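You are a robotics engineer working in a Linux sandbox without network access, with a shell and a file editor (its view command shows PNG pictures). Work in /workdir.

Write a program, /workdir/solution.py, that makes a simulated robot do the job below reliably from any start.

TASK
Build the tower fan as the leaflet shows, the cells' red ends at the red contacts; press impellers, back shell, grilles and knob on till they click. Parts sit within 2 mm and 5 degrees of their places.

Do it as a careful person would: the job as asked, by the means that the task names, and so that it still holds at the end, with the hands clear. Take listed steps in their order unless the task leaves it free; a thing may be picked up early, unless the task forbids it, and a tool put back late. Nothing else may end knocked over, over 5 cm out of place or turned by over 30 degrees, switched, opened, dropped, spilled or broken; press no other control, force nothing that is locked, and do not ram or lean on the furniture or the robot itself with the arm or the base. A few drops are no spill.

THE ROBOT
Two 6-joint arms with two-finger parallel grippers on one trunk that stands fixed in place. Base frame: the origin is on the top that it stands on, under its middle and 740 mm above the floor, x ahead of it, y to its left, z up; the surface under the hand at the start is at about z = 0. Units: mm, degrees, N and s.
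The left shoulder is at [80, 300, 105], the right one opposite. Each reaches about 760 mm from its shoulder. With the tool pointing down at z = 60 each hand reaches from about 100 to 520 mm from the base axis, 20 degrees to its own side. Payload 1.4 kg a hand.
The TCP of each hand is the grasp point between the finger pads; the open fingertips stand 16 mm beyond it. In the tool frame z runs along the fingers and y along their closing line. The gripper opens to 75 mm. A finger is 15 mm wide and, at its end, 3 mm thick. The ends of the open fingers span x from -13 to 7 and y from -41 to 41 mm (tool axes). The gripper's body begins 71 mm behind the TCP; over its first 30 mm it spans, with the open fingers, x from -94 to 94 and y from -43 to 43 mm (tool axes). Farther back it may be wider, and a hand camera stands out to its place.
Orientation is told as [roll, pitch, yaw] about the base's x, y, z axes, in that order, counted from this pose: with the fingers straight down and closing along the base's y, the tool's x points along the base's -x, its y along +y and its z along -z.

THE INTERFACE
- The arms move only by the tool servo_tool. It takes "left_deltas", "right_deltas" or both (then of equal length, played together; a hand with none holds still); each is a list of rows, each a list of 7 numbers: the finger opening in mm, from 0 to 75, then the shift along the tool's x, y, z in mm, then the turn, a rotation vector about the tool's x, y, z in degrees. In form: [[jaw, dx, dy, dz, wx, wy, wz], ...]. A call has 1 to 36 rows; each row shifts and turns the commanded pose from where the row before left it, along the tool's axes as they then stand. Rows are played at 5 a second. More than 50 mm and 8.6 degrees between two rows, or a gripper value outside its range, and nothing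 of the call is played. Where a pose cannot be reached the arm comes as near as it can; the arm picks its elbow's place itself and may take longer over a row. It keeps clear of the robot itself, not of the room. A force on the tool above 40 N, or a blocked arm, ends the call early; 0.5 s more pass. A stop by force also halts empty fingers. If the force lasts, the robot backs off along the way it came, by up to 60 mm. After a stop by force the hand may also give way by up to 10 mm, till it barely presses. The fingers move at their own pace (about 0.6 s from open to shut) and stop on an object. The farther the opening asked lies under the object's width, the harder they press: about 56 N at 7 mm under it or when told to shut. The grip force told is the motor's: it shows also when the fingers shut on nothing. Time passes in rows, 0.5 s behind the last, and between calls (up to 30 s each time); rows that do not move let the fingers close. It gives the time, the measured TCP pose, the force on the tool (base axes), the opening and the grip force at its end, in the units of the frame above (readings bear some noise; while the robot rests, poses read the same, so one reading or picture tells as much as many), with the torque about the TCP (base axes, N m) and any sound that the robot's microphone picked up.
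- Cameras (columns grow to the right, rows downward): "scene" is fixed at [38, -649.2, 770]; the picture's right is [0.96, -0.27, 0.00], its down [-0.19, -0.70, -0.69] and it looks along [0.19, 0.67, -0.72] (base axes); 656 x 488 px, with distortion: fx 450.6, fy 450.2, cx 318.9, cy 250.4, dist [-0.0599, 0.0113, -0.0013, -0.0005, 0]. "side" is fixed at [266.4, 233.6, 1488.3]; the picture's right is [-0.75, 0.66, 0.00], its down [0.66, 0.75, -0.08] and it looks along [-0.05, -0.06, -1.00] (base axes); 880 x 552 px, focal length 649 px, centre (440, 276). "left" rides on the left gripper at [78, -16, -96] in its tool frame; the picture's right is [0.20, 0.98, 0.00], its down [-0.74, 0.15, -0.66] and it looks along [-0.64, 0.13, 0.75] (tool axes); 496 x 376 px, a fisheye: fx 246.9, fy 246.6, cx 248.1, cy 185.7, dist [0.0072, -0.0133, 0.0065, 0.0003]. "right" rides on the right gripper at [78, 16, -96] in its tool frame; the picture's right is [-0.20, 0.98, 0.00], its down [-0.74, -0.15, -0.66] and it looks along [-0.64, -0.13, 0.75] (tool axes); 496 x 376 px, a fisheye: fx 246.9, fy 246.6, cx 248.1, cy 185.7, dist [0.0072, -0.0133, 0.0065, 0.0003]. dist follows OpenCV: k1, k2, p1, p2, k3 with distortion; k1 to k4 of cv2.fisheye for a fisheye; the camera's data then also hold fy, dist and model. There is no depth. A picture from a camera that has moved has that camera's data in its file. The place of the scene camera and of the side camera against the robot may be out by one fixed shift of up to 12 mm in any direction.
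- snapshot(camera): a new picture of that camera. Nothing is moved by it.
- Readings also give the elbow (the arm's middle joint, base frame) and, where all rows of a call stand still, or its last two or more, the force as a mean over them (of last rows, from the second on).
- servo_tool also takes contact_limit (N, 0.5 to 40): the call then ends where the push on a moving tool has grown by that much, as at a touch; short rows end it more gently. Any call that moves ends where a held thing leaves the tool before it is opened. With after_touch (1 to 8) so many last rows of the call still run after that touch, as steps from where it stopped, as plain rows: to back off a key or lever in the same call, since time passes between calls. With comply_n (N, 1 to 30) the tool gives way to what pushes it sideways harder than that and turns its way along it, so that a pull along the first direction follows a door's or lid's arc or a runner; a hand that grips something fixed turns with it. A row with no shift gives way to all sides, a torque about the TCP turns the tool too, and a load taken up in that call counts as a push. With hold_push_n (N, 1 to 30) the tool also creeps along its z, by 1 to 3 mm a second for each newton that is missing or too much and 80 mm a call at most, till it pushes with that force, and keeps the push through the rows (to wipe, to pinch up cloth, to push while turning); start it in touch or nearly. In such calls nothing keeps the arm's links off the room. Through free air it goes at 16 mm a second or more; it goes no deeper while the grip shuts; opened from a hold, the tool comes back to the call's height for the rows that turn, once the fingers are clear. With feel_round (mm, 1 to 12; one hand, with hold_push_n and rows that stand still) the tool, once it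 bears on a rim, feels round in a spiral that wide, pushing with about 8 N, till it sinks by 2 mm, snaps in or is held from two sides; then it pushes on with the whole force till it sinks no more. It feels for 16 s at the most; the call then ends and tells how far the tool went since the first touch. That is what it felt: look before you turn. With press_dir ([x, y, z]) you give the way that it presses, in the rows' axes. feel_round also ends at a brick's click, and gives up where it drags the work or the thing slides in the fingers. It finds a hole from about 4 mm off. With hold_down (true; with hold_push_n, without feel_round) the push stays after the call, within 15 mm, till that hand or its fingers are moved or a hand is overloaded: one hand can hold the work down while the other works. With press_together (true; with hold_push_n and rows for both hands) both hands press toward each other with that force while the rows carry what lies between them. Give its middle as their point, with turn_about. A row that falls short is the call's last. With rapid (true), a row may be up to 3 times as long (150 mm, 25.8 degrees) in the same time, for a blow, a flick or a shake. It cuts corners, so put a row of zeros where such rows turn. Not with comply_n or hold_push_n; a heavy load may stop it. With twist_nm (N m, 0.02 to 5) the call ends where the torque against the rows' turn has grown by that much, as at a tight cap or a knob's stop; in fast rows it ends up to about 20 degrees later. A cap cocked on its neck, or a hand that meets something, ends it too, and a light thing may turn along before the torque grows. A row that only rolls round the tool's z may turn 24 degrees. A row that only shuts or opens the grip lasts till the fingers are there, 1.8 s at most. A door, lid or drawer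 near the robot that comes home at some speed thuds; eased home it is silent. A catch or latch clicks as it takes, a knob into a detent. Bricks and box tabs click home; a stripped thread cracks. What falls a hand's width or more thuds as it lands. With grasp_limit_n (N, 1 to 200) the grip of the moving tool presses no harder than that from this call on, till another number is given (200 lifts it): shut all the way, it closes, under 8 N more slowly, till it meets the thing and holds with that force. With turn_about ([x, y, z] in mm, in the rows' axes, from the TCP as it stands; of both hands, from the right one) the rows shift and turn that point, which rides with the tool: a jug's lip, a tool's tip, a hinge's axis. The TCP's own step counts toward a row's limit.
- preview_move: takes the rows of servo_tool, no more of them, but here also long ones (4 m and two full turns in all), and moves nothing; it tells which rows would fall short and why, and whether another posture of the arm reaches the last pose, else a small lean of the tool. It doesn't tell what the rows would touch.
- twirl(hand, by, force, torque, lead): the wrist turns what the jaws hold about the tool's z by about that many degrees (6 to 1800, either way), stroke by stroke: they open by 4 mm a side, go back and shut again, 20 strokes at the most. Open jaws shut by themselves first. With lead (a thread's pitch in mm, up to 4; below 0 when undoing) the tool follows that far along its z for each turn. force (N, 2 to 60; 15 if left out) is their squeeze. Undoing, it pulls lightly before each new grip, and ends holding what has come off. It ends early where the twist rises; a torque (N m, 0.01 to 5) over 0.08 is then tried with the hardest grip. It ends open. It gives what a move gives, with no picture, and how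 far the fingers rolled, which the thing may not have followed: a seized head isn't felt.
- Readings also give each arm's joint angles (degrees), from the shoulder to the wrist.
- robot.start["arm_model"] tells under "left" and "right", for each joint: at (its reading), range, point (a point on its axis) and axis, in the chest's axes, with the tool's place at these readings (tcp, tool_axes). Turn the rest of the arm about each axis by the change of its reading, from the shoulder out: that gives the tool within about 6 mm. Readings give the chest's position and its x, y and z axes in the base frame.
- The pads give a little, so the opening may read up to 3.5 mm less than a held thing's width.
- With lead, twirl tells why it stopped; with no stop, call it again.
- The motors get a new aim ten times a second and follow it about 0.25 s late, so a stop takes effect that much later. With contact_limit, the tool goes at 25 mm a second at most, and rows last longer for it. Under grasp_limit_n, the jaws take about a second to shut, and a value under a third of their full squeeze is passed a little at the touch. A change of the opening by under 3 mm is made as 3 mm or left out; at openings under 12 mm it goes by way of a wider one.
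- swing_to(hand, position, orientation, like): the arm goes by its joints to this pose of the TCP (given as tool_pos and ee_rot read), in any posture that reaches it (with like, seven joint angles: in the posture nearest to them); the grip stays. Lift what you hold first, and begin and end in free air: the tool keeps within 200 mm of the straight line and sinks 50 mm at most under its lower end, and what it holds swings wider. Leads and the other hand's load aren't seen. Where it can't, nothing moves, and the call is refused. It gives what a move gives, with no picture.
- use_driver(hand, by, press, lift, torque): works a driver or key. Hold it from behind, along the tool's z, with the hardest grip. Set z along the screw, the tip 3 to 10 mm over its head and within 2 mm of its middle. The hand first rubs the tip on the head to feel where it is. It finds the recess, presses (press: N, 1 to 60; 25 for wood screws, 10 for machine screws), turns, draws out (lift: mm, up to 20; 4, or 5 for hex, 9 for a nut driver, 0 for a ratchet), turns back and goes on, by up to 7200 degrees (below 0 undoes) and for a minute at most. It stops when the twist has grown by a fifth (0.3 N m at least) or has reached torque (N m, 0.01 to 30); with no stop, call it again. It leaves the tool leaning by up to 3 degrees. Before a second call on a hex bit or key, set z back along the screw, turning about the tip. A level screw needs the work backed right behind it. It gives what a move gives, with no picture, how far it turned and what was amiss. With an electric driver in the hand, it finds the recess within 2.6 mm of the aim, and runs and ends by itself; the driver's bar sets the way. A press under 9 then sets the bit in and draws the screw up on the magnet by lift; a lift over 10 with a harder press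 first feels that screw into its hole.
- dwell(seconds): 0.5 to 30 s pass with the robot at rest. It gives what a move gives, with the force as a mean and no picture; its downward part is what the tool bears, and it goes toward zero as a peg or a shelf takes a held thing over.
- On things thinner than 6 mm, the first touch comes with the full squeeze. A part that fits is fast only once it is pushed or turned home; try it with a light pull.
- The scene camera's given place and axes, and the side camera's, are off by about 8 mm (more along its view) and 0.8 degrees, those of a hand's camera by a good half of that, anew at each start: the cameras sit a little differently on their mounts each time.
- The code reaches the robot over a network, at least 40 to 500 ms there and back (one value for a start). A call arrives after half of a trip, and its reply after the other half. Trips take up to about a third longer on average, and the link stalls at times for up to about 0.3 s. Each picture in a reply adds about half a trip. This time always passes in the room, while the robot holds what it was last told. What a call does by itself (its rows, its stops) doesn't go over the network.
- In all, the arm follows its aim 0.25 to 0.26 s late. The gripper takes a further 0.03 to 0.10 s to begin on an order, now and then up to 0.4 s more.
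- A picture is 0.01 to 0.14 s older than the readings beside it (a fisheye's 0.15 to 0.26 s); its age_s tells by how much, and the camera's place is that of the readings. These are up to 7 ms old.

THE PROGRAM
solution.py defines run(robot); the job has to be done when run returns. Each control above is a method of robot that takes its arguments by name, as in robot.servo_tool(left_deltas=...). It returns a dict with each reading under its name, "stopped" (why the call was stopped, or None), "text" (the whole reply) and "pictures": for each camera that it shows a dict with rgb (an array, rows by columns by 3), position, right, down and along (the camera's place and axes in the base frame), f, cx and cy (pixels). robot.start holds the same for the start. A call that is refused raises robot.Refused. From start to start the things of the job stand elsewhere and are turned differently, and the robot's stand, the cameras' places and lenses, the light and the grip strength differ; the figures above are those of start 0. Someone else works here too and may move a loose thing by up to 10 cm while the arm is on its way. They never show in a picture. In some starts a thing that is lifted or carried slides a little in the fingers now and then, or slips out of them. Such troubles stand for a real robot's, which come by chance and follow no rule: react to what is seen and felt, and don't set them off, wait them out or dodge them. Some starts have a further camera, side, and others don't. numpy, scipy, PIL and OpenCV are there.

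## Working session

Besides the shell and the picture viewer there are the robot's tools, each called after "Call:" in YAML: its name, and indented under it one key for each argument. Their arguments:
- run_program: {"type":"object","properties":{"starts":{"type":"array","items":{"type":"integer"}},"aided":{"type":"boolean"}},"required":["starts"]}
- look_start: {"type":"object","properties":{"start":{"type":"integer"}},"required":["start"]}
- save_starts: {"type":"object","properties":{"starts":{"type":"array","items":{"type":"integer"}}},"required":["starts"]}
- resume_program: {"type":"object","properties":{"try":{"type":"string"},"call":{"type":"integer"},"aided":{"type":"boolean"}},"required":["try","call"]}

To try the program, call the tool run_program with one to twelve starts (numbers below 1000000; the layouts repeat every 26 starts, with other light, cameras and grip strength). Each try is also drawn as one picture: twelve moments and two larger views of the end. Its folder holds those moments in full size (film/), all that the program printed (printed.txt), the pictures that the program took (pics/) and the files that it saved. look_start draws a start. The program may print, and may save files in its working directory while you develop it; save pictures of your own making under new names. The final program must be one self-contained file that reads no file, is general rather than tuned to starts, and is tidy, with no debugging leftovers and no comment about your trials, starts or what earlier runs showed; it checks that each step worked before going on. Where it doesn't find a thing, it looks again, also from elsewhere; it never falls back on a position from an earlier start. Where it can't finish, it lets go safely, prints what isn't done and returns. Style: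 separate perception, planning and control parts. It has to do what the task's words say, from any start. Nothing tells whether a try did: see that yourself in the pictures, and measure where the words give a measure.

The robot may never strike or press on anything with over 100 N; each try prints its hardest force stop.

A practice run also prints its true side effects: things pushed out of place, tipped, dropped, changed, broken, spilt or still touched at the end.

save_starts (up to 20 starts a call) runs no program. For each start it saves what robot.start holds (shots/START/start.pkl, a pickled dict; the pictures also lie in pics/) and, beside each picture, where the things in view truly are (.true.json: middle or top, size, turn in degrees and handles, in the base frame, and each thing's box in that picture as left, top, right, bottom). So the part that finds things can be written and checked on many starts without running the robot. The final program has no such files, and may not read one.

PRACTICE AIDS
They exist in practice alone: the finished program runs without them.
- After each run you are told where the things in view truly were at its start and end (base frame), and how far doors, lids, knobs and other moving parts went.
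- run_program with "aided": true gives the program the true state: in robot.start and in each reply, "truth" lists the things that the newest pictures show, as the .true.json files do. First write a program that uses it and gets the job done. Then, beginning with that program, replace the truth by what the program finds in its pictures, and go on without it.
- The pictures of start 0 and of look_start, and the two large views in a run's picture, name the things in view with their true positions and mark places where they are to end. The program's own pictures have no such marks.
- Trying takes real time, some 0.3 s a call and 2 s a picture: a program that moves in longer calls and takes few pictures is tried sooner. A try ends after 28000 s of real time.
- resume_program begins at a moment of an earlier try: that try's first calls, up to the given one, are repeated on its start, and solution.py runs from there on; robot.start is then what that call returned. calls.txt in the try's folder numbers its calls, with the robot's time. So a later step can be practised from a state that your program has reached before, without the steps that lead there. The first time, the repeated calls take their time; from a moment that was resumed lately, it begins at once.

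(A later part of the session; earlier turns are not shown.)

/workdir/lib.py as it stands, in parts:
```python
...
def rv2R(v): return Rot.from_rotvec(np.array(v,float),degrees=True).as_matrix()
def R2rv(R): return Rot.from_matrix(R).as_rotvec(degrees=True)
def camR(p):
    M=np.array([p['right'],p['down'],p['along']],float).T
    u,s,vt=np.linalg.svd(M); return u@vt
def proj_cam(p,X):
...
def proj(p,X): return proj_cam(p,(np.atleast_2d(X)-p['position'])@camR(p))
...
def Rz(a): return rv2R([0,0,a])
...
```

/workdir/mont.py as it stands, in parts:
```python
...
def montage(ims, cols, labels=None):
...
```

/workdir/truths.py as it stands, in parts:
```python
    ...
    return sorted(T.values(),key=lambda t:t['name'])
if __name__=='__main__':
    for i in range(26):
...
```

View /workdir/v/a.png

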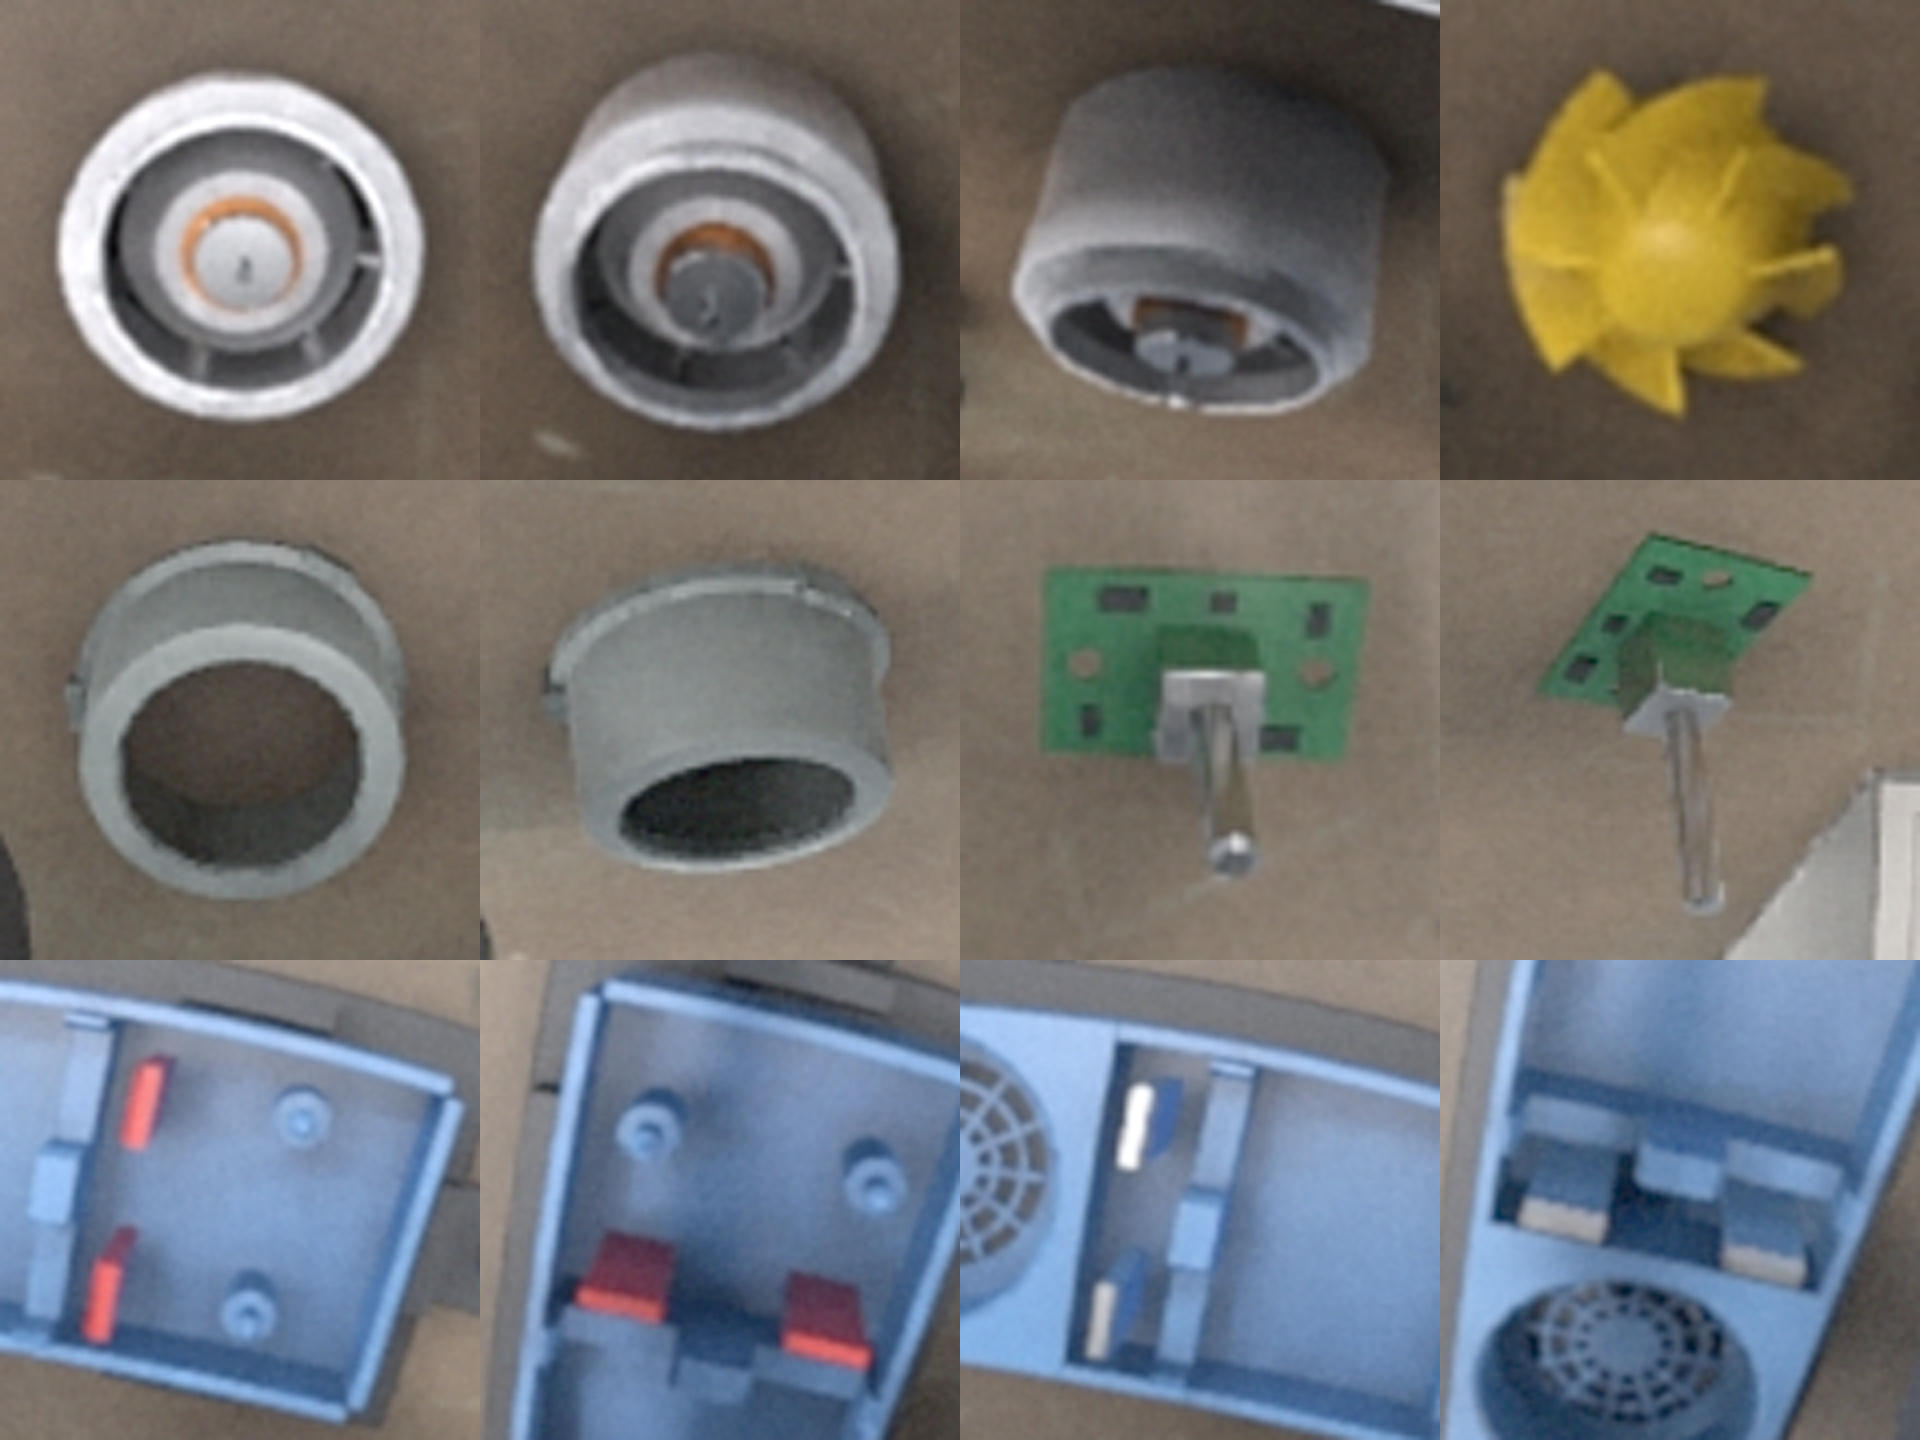

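```bash
cd /workdir; cat >> lib.py <<'E'
def ldp(f): return pickle.load(open(f,'rb'))
def ortho(p,c,ex,ey,w,h,s=4,P=None):
    "rectify plane through c, axes ex (right), ey (down); w,h in mm"
    u,v=np.meshgrid((np.arange(w*s)-w*s/2)/s,(np.arange(h*s)-h*s/2)/s)
    X=np.array(c,float)+u.reshape(-1,1)*np.array(ex)+v.reshape(-1,1)*np.array(ey)
    uv=(proj(p,X) if P is None else P(X)).astype(np.float32).reshape(h*s,w*s,2)
    return cv2.remap(p['rgb'][:,:,::-1].copy(),uv[...,0],uv[...,1],cv2.INTER_CUBIC)
def grid(im,s,step=10):
    im=im.copy(); h,w=im.shape[:2]
    for k in range(-40,41):
        x=int(w/2+k*step*s); y=int(h/2+k*step*s)
        if 0<=x<w: im[:12,x]=(0,255,255); im[::8,x]=(0,255,255); cv2.putText(im,str(k*step),(x-8,24),0,0.35,(0,255,255))
        if 0<=y<h: im[y,:12]=(0,255,255); im[y,::8]=(0,255,255); cv2.putText(im,str(k*step),(12,y+4),0,0.35,(0,255,255))
    return im
E
python3 - <<'E'
from lib import *; from mont import *
O=[]
for n in (1,2,3,4):
    p=ldp(f'runs/006_start0/shell{n}.pkl')['pic']
    O.append(grid(ortho(p,[280,135,22],[0,-1,0],[-1,0,0],380,90,5),5))
cv2.imwrite('v/a.png',montage(O,1))
E
ls -l --time-style=full-iso runs/006_start0/{solution.py,leaf5.pkl,film.png}
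```

```text
-rw-r--r-- 1 agent agent 1274858 1970-01-01 00:00:00.000000000 +0000 runs/006_start0/film.png
-rw-r--r-- 1 agent agent  561226 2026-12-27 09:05:56.088081345 +0000 runs/006_start0/leaf5.pkl
-rw-r--r-- 1 agent agent    1628 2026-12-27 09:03:10.571873716 +0000 runs/006_start0/solution.py
```

View /workdir/v/a.png

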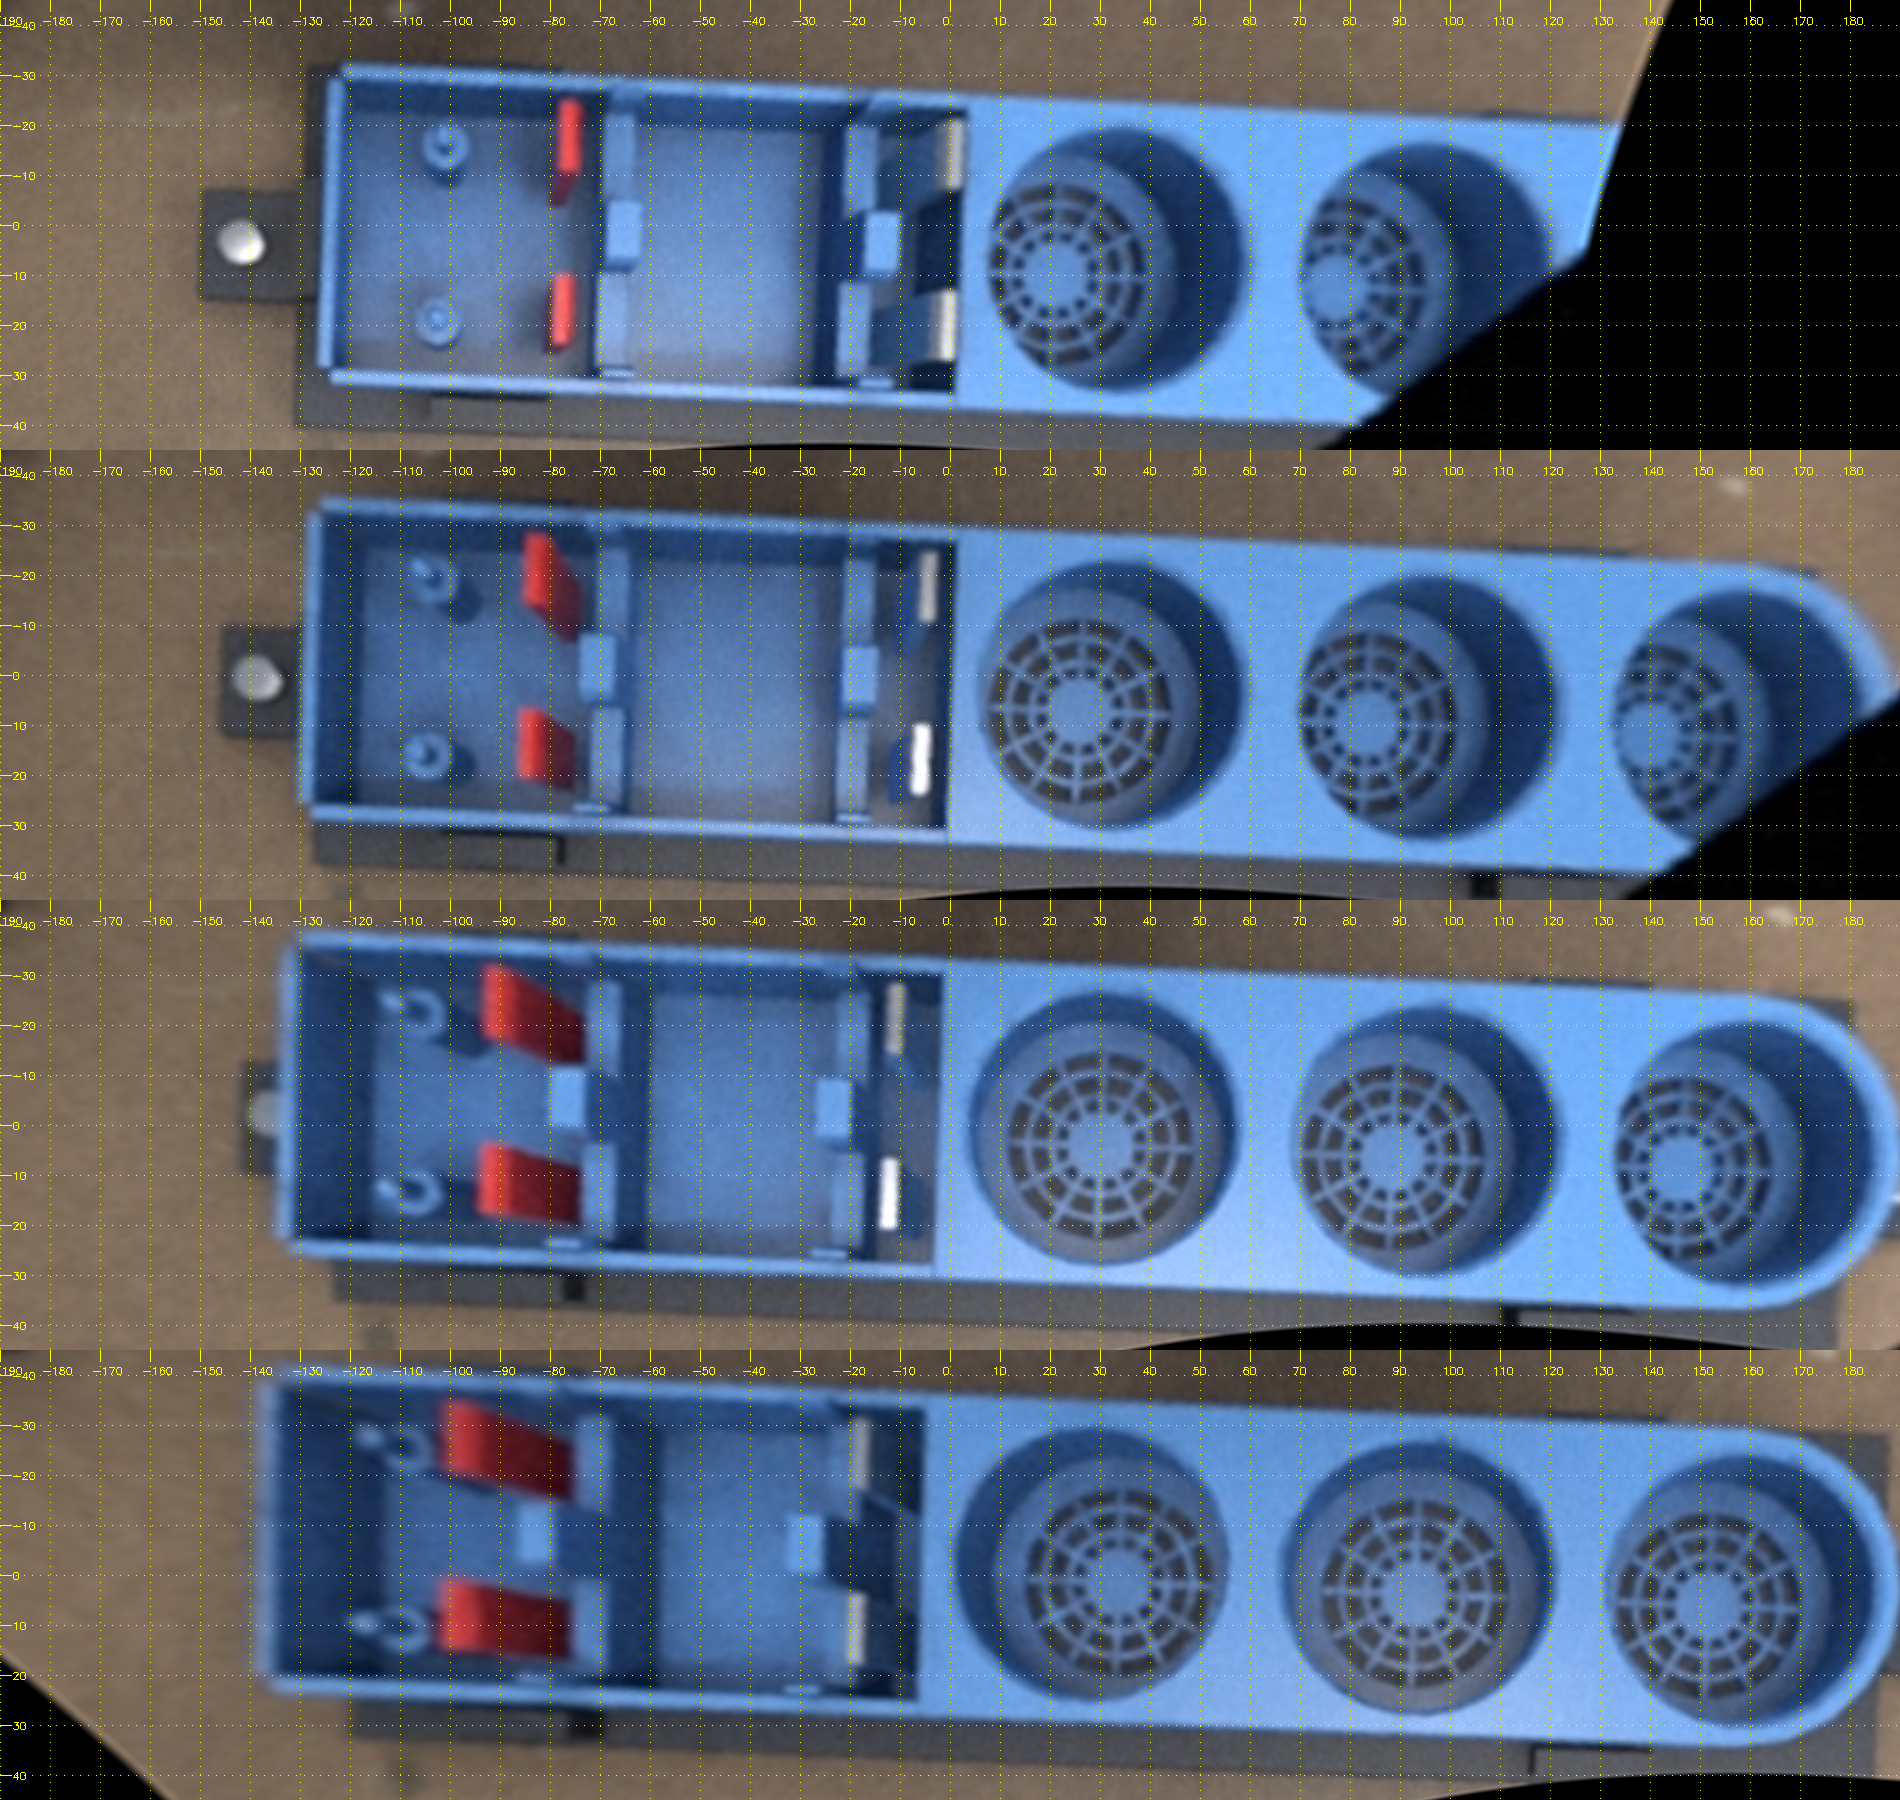

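```bash
cd /workdir; cat > edge.py <<'E'
from lib import *
from scipy.ndimage import map_coordinates, gaussian_filter
from scipy.optimize import least_squares
def T4(R,t): T=np.eye(4); T[:3,:3]=R; T[:3,3]=t; return T
def inv(T): return T4(T[:3,:3].T,-T[:3,:3].T@T[:3,3])
def app(T,P): return P@T[:3,:3].T+T[:3,3]
def tw(v): return T4(rv2R(v[3:]),v[:3])
def camT(p): return T4(camR(p),p['position'])
def line(a,b,n):
    a,b=np.array(a,float),np.array(b,float); s=(np.arange(n)+.5)/n
    d=(b-a)/np.linalg.norm(b-a); return a+s[:,None]*(b-a),np.tile(d,(n,1))
def arc(c,r,n,a0=0,a1=360):
    a=np.radians(a0+(a1-a0)*(np.arange(n)+.5)/n); sg=np.sign(a1-a0)
    return np.array(c,float)+r*np.c_[np.cos(a),np.sin(a),0*a],sg*np.c_[-np.sin(a),np.cos(a),0*a]
def cat(L): return np.vstack([l[0] for l in L]),np.vstack([l[1] for l in L])
def normals(p,T,P,D):
    "uv and image normal pointing to the LEFT of tangent as seen from above"
    uv=proj_cam(p,app(T,P)); t=proj_cam(p,app(T,P+.1*D))-uv; t/=np.linalg.norm(t,axis=1)[:,None]+1e-12
    return uv,np.c_[t[:,1],-t[:,0]]
def search(img,uv,n,rng,pol=1):
    s=np.arange(-rng-1,rng+1.01,.5); t=np.c_[-n[:,1],n[:,0]]
    pr=0
    for o in (-1,0,1):
        q=uv[:,None]+s[None,:,None]*n[:,None]+o*t[:,None]
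        pr=pr+map_coordinates(img,[q[...,1],q[...,0]],order=1,mode='nearest')/3
    g=(pr[:,2:]-pr[:,:-2]); s=s[1:-1]
    g=g*np.reshape(pol,(-1,1)) if np.any(pol) else abs(g)
    sc=g*np.exp(-.5*(s/rng)**2); pk=np.zeros_like(g,bool); pk[:,1:-1]=(g[:,1:-1]>=g[:,:-2])&(g[:,1:-1]>g[:,2:])
    k=np.argmax(np.where(pk,sc,-1),1); i=np.arange(len(k)); ok=pk[i,k]; k=np.clip(k,1,len(s)-2)
    a,b,c=g[i,k-1],g[i,k],g[i,k+1]; d=s[k]+.25*(a-c)/np.minimum(a-2*b+c,-1e-9)
    return d,np.where(ok,b,0)
def inside(p,uv,m=3):
    h,w=p['rgb'].shape[:2]
    return (uv[:,0]>m)&(uv[:,0]<w-1-m)&(uv[:,1]>m)&(uv[:,1]<h-1-m)&(np.hypot(uv[:,0]-p['cx'],uv[:,1]-p['cy'])<250)
def draw(p,uv,s=3,col=(0,0,255),im=None,g=.75):
    if im is None: im=cv2.resize((255*(p['rgb'][:,:,::-1]/255.)**g).astype(np.uint8),None,fx=s,fy=s,interpolation=cv2.INTER_CUBIC)
    for u,v in uv:
        if abs(u)<2000 and abs(v)<2000: cv2.circle(im,(int((u+.5)*s*16-8),int((v+.5)*s*16-8)),10,col,-1,cv2.LINE_AA,4)
    return im
E
cat > ba1.py <<'E'
from edge import *; from mont import *
def top(g):
    x0,xe,w1,pitch,rw,xb,wall,W=g
    return cat([line((x0+3,-W,0),(xe,-W,0),90),arc((xe,0,0),W,30,-90,90),line((xe,W,0),(x0+3,W,0),90),line((x0,W-3,0),(x0,-W+3,0),18),
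      line((xb-1,-W+wall,0),(x0+4,-W+wall,0),40),line((x0+wall,-W+4,0),(x0+wall,W-4,0),16),line((x0+4,W-wall,0),(xb-1,W-wall,0),40),line((xb,W-4,0),(xb,-W+4,0),16)]+
      [arc((w1+k*pitch,0,0),rw,50,360,0) for k in range(3)])
g=np.array([-153.5,123.5,-.5,62,25.5,-31,2.5,30.])
D=[ldp(f'runs/006_start0/shell{n}.pkl') for n in range(15)]
S=T4(Rz(-92),[276,107,28])
FM=np.zeros((376,496),np.uint8); cv2.fillPoly(FM,[np.array([(163,132),(168,140),(143,376),(30,376),(35,250)]),np.array([(303,158),(312,160),(405,300),(400,376),(285,376)])],1)
Ts=[];
for d in D:
    p=d['pic']; img=gaussian_filter(p['rgb'][:,:,2].astype(float),.6); d['img']=img
    P,Dr=top(g); T0=inv(camT(p))@S
    gy,gx=np.gradient(gaussian_filter(img,1.5)); best=(-1,None)
    for yaw in (-3,-1.5,0,1.5,3):
      T1=T0@tw([0,0,0,0,0,yaw]); uv,n=normals(p,T1,P,Dr)
      for dx in np.arange(-14,15,2.):
        for dy in np.arange(-14,15,2.):
            T=T1@tw([dx,dy,0,0,0,0]); uv=proj_cam(p,app(T,P)); ok=inside(p,uv); q=np.round(uv[ok]).astype(int)
            sc=np.sum(np.clip(gx[q[:,1],q[:,0]]*n[ok,0]+gy[q[:,1],q[:,0]]*n[ok,1],-5,5)*(FM[q[:,1],q[:,0]]==0))
            if sc>best[0]: best=(sc,T)
    Ts.append(best[1])
def match(d,T,rng):
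    p=d['pic']; P,Dr=top(g); uv,n=normals(p,T,P,Dr); ok=inside(p,uv); q=np.clip(np.round(uv).astype(int),0,[495,375]); ok&=FM[q[:,1],q[:,0]]==0
    s,st=search(d['img'],uv,n,rng); ok&=st>5
    return ok,uv+s[:,None]*n,n
for rng in (8,6,4,3,2):
    for i,d in enumerate(D):
        ok,m,n=match(d,Ts[i],rng); P=top(g)[0][ok]
        r=least_squares(lambda v:np.sum((proj_cam(d['pic'],app(Ts[i]@tw(v),P))-m[ok])*n[ok],1),np.zeros(6),loss='cauchy',f_scale=rng/5)
        Ts[i]=Ts[i]@tw(r.x)
for it in range(3):
    M=[match(d,T,2) for d,T in zip(D,Ts)]
    def f(x):
        gg=np.r_[x[:7],30]; P=top(gg)[0]; out=[[(x[0]+x[1]+30)*10]]
        for i,(ok,m,n) in enumerate(M): out.append(np.sum((proj_cam(D[i]['pic'],app(Ts[i]@tw(x[8+6*i:14+6*i]),P[ok]))-m[ok])*n[ok],1)-x[7])
        return np.concatenate(out)
    r=least_squares(f,np.r_[g[:7],np.zeros(1+6*len(D))],loss='cauchy',f_scale=.3)
    g[:7]=r.x[:7]; Ts=[T@tw(r.x[8+6*i:14+6*i]) for i,T in enumerate(Ts)]
    print(np.round(r.x[:8],2),np.median(abs(r.fun)),len(r.fun))
for d,T in zip(D,Ts):
    W=camT(d['pic'])@T; print(np.round(W[:3,3],1),np.round(Rot.from_matrix(W[:3,:3]).as_rotvec(degrees=True)*0+R2rv(W[:3,:3]@Rz(90)),2),d['r']['left_joint angles'])
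pickle.dump(Ts,open('shellT.pkl','wb'))
cv2.imwrite('v/a.png',montage([draw(D[i]['pic'],proj_cam(D[i]['pic'],app(Ts[i],top(g)[0])),2)[:500] for i in (1,4,7,10)],2))
E
time python3 ba1.py
```

```text
[-154.74  124.74   -0.57   62.58   26.3   -31.09    1.8     0.72] 0.13120703605752998 4938
[-154.75  124.75   -0.58   62.58   26.32  -31.11    1.8     0.72] 0.1326023490074344 4928
[-154.75  124.75   -0.58   62.58   26.32  -31.11    1.8     0.72] 0.1323919161603324 4928
[270.2 105.1  24.5] [ 1.7   0.02 -2.07] [2.2, 8.5, 0.0, 104.8, 67.6, 89.3, 2.4]
[272.5 103.8  25.5] [ 1.64 -0.45 -2.17] [10.9, 8.6, 0.0, 104.7, 67.6, 89.4, 10.5]
[275.2 104.3  27.1] [ 1.28 -0.73 -2.2 ] [21.5, 11.4, 0.0, 100.7, 67.7, 89.4, 21.1]
[278.  104.3  28.7] [ 1.   -0.85 -2.12] [30.5, 17.2, 0.0, 93.7, 68.5, 89.5, 30.1]
[280.5 103.4  29.7] [ 1.   -1.18 -2.09] [38.2, 24.7, 0.0, 82.8, 71.7, 89.5, 37.8]
[283.  103.2  30.6] [ 0.77 -1.91 -2.  ] [44.8, 34.4, 0.0, 68.0, 76.7, 89.5, 44.4]
[281.9 112.4  34.5] [ 0.37 -0.81 -2.53] [58.7, 38.7, 0.0, 63.9, 77.8, 89.5, -30.5]
[280.7 113.5  33.8] [ 0.34 -0.74 -2.25] [54.4, 27.5, 0.0, 82.6, 71.0, 89.5, -35.2]
[278.5 113.7  32.4] [ 0.76 -0.82 -2.27] [48.5, 16.7, 0.0, 97.3, 67.1, 89.6, -41.1]
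[275.9 113.9  30.8] [ 1.16 -0.31 -2.24] [41.1, 7.4, 0.0, 108.3, 65.1, 89.7, -48.5]
[272.6 114.5  28.4] [ 1.61  0.43 -2.23] [30.9, -0.5, 0.0, 116.2, 64.5, 89.8, -58.8]
[268.7 115.1  25.4] [ 1.94  0.92 -2.2 ] [18.3, -6.2, 0.0, 121.0, 64.7, 89.9, -71.5]
[279.6 105.7  20.3] [ 2.37 -1.11 -2.01] [-10.2, -5.4, 0.0, 122.4, 63.7, 90.2, 68.8]
[281.1 104.6  22.6] [ 2.09 -0.64 -2.37] [1.1, -6.3, 0.0, 123.5, 63.6, 90.0, 80.9]
[285.  104.6  24.8] [ 1.86 -1.16 -2.36] [13.6, -6.1, 0.0, 123.3, 63.6, 89.8, 93.3]
real	0m24.662s
user	0m30.390s
sys	0m0.348s
```

View /workdir/v/a.png

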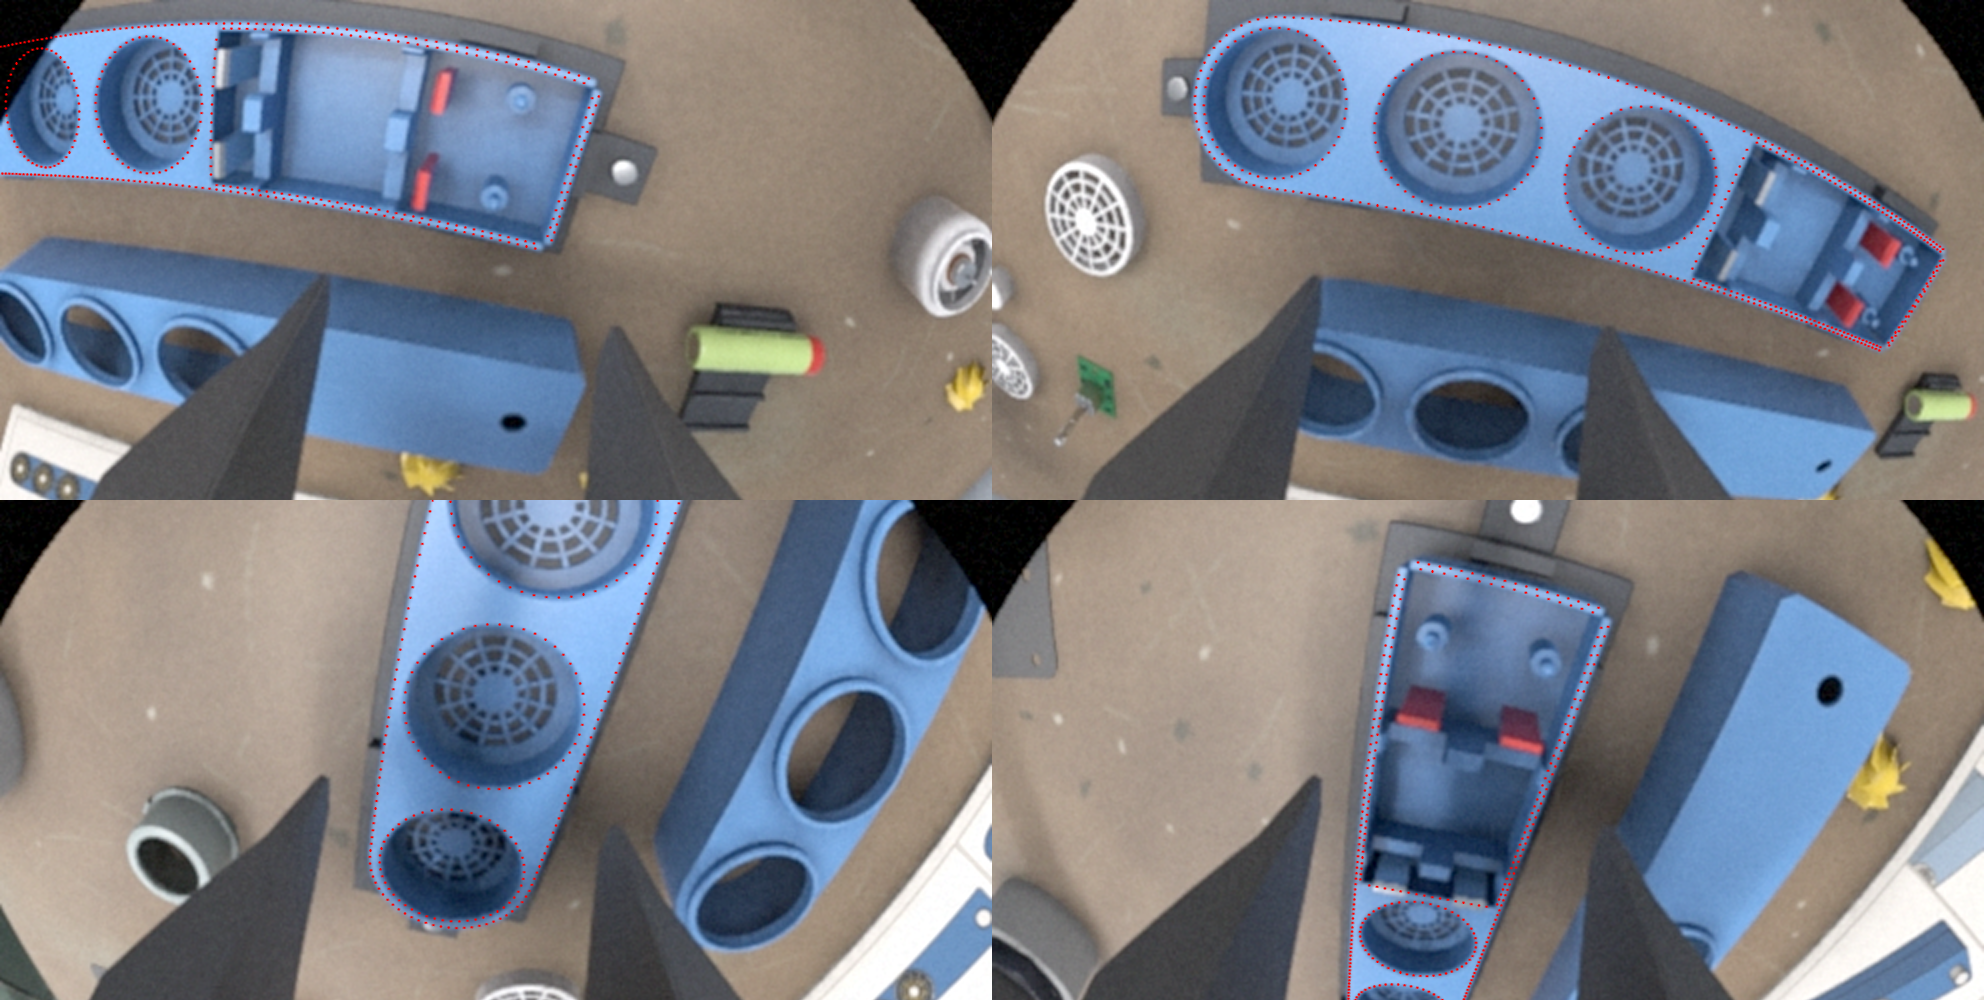

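```bash
cd /workdir; sed -i 's/img=gaussian_filter(p\[.rgb.\]\[:,:,2\].astype(float),.6)/img=gaussian_filter(255*(p["rgb"][:,:,2]\/255.)**2.2,.6)/; s/ok&=st>5/ok\&=st>3/' ba1.py
python3 - <<'E'
s=open('ba1.py').read()
s=s.replace("gg=np.r_[x[:7],30]; P=top(gg)[0]; out=[[(x[0]+x[1]+30)*10]]","gg=x[:8]; P=top(gg)[0]; out=[[(x[2]+.5)*30,(x[3]-62)*100]]")
s=s.replace("x[8+6*i:14+6*i]","x[9+6*i:15+6*i]").replace("-x[7])","-x[8])").replace("np.r_[g[:7],np","np.r_[g,np").replace("g[:7]=r.x[:7]","g[:]=r.x[:8]").replace("r.x[:8],2","r.x[:9],2")
s=s.replace("ok&=st>3","ok&=st>3; ok&=(P[:,0]>-30)|(rng>2)|(P[:,0]<-150)")
open('ba1.py','w').write(s)
E
OMP_NUM_THREADS=1 python3 ba1.py | head -3
cat > sweep.py <<'E'
from edge import *; from mont import *
D=[ldp(f'runs/006_start0/shell{n}.pkl') for n in range(15)]; Ts=ldp('shellT.pkl')
def o(i,c,w,h,s,ex=(1,0,0),ey=(0,-1,0)): return ortho(D[i]['pic'],c,ex,ey,w,h,s,lambda X:proj_cam(D[i]['pic'],app(Ts[i],X)))
def sweep(name,x,y,w,h,views,zs):
    sc=[]
    for z in zs:
        I=[o(i,[x,y,z],w,h,4).astype(float) for i in views]; I=[(a-a.mean((0,1))).ravel() for a in I]; I=np.array([a/np.linalg.norm(a) for a in I]); sc.append((I@I.T).mean())
    z=zs[np.argmax(sc)]; print(name,z,round(max(sc),2)); return z
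if __name__=='__main__':
  out=[]
  for name,x,y,w,h,v in [('floor',61.5,0,20,20,[3,4,5,7,8]),('block',-52,0,9,15,[1,2,3,9,14]),('block2',-102,0,9,15,[0,1,2,9,13]),('red',-110,-17,5,16,[0,1,2,9,13]),('silver',-40,-17,5,16,[1,2,3,8,14]),('post',-133,-17,10,10,[0,1,10,12,13]),('rib',-51,-16,8,12,[1,2,3,9,14]),('bolt',-176,0,20,20,[0,1,11,12,13])]:
    z=sweep(name,x,y,w,h,v,np.arange(-30,10,.25))
    im=np.mean([o(i,[round(x/5)*5,0,z],48,70,10) for i in v],0).astype(np.uint8); im=grid(im,10,5); cv2.putText(im,f'{name} x{round(x/5)*5} z{z}',(30,60),0,.8,(0,0,255),2); out.append(im)
  cv2.imwrite('v/a.png',montage(out,4))
E
python3 sweep.py
```

```text
[-153.93  123.69   -0.5    62.     26.37  -30.89    1.63   29.55    0.6 ] 0.17796478734733034 2953
[-154.35  123.77   -0.5    62.     26.66  -30.93    1.44   29.5     0.73] 0.18143560234866962 3055
[-1.54470000e+02  1.23770000e+02 -5.00000000e-01  6.20000000e+01
floor -17.0 0.81
block 6.0 0.83
block2 -30.0 nan
red -30.0 nan
silver 8.75 0.93
post -30.0 nan
rib -4.25 0.85
bolt -30.0 nan/workdir/sweep.py:7: RuntimeWarning: invalid value encountered in divide
  I=[o(i,[x,y,z],w,h,4).astype(float) for i in views]; I=[(a-a.mean((0,1))).ravel() for a in I]; I=np.array([a/np.linalg.norm(a) for a in I]); sc.append((I@I.T).mean())
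```

View /workdir/v/a.png

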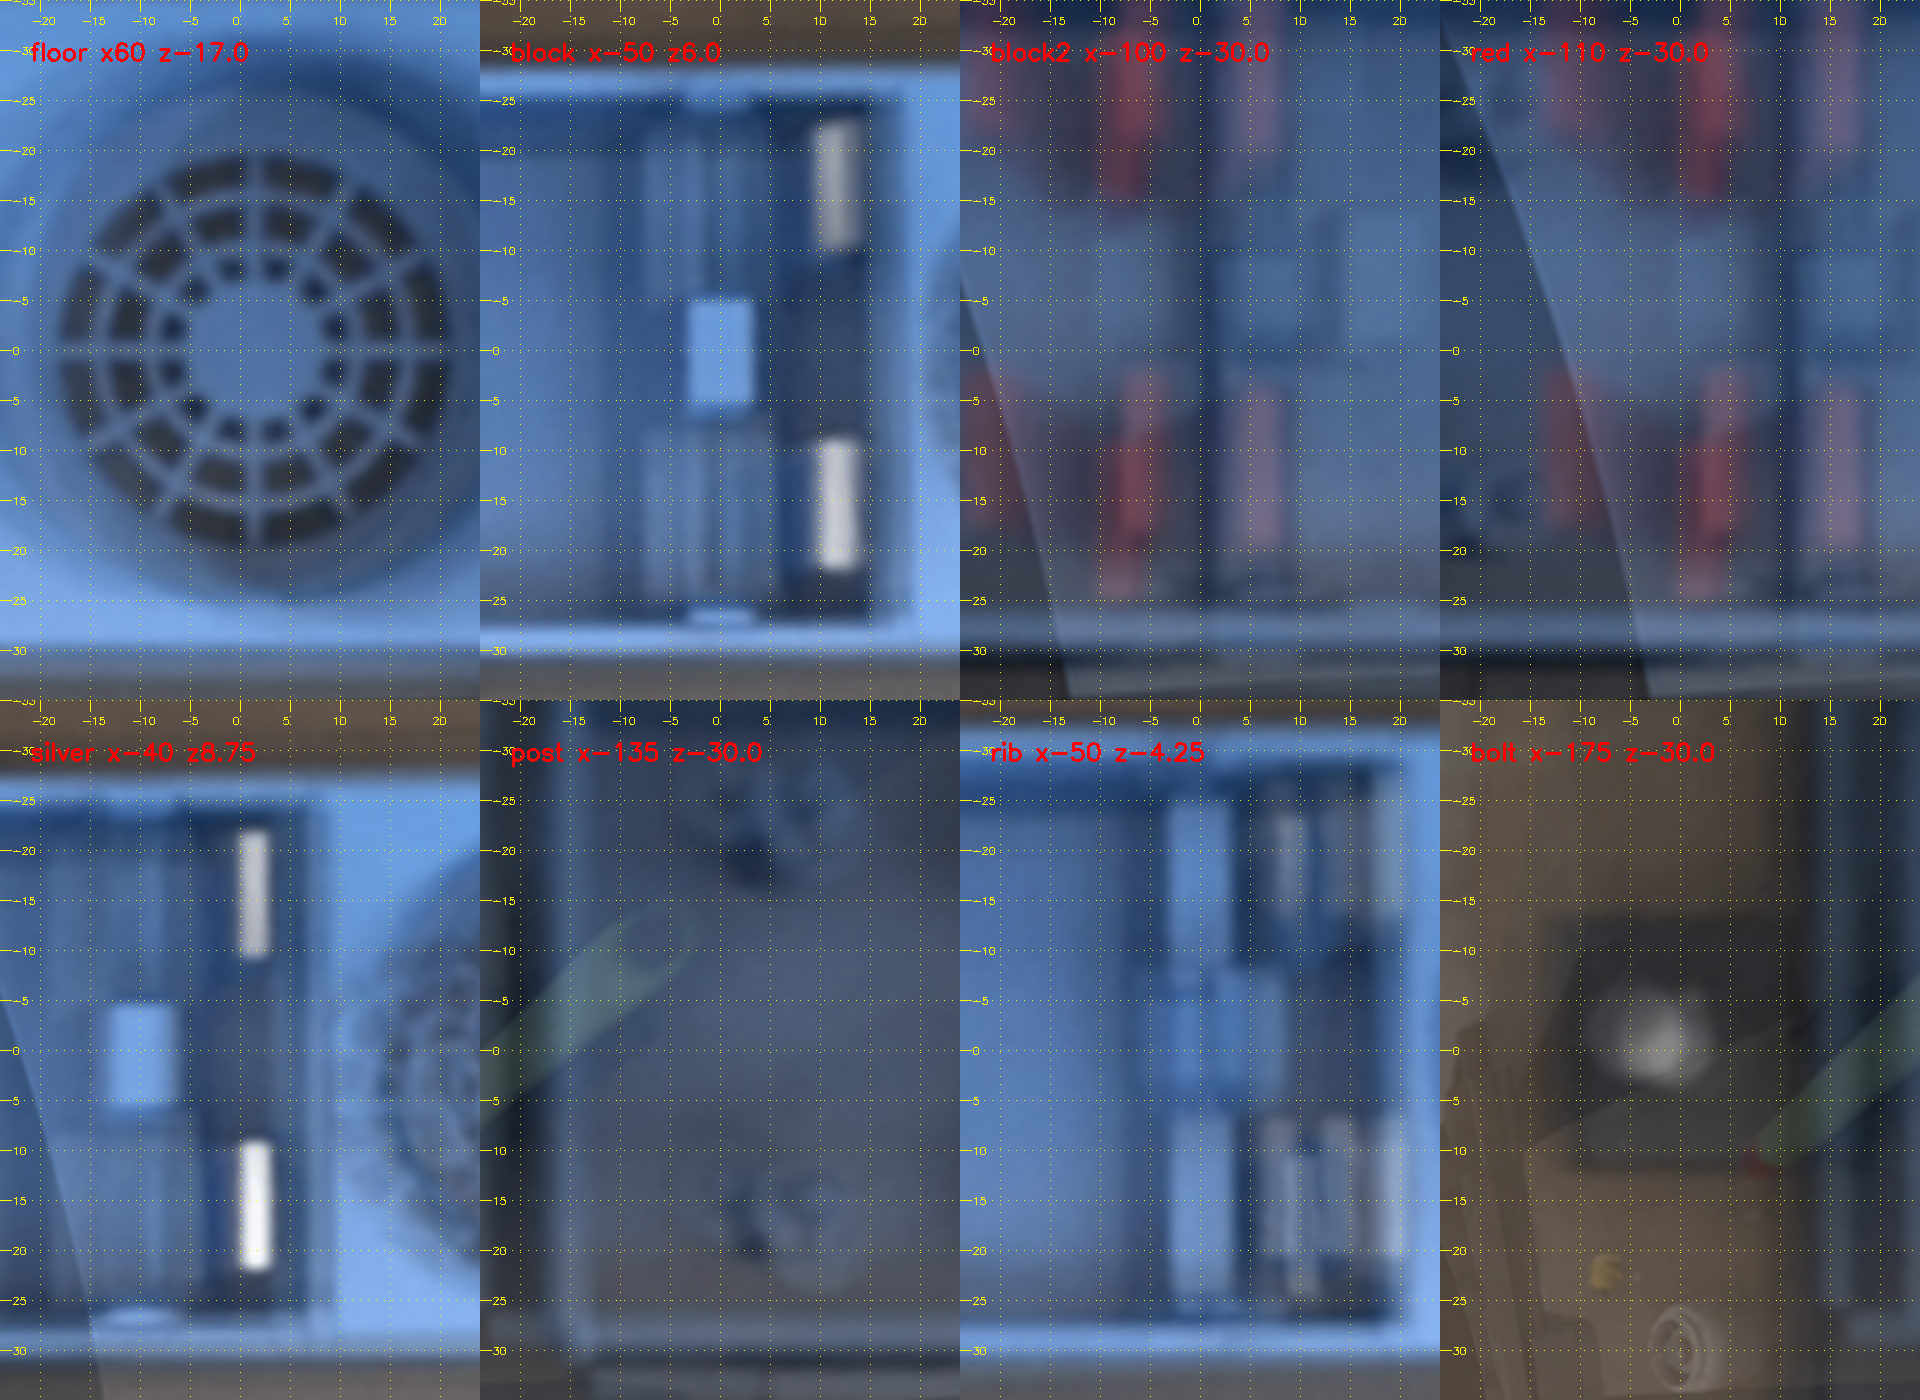

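```bash
cd /workdir; python3 - <<'E'
s=open('ba1.py').read()
s=s.replace('255*(p["rgb"][:,:,2]/255.)**2.2','p["rgb"][:,:,2].astype(float)').replace("ok&=st>3; ok&=(P[:,0]>-30)|(rng>2)|(P[:,0]<-150)","ok&=st>5").replace("(x[3]-62)*100]","(x[3]-62)*300,x[8]*300]")
s=s.replace("x0,xe,w1,pitch,rw,xb,wall,W=g","x0,xe,w1,pitch,rw,xb,wall,W=g[:8]")
open('ba1.py','w').write(s)
E
export OMP_NUM_THREADS=1; python3 ba1.py | head -3
sed -i "s/('block2',-102,0,9,15,\[0,1,2,9,13\]),('red',-110,-17,5,16,\[0,1,2,9,13\])/('block2',-99,0,9,15,[0,1,2,9,13,14]),('red',-109,-15,5,16,[0,1,2,9,13,14])/; s/('post',-133,-17,10,10/('post',-132,-17,10,10/" sweep.py; python3 sweep.py
```

```text
[-153.23  123.65   -0.5    62.     26.06  -30.74    1.79   29.72    0.72] 0.13125127599682523 4940
[-153.25  123.68   -0.5    62.     26.07  -30.75    1.78   29.72    0.72] 0.13291513543361427 4930
[-153.25  123.68   -0.5    62.     26.07  -30.75    1.78   29.72    0.72] 0.13278979722012457 4930
floor -16.5 0.8
block 5.25 0.83
block2 5.25 0.86
red 8.0 0.85
silver 8.25 0.94
post -3.0 0.71
rib -5.25 0.91
bolt -20.25 0.83
```

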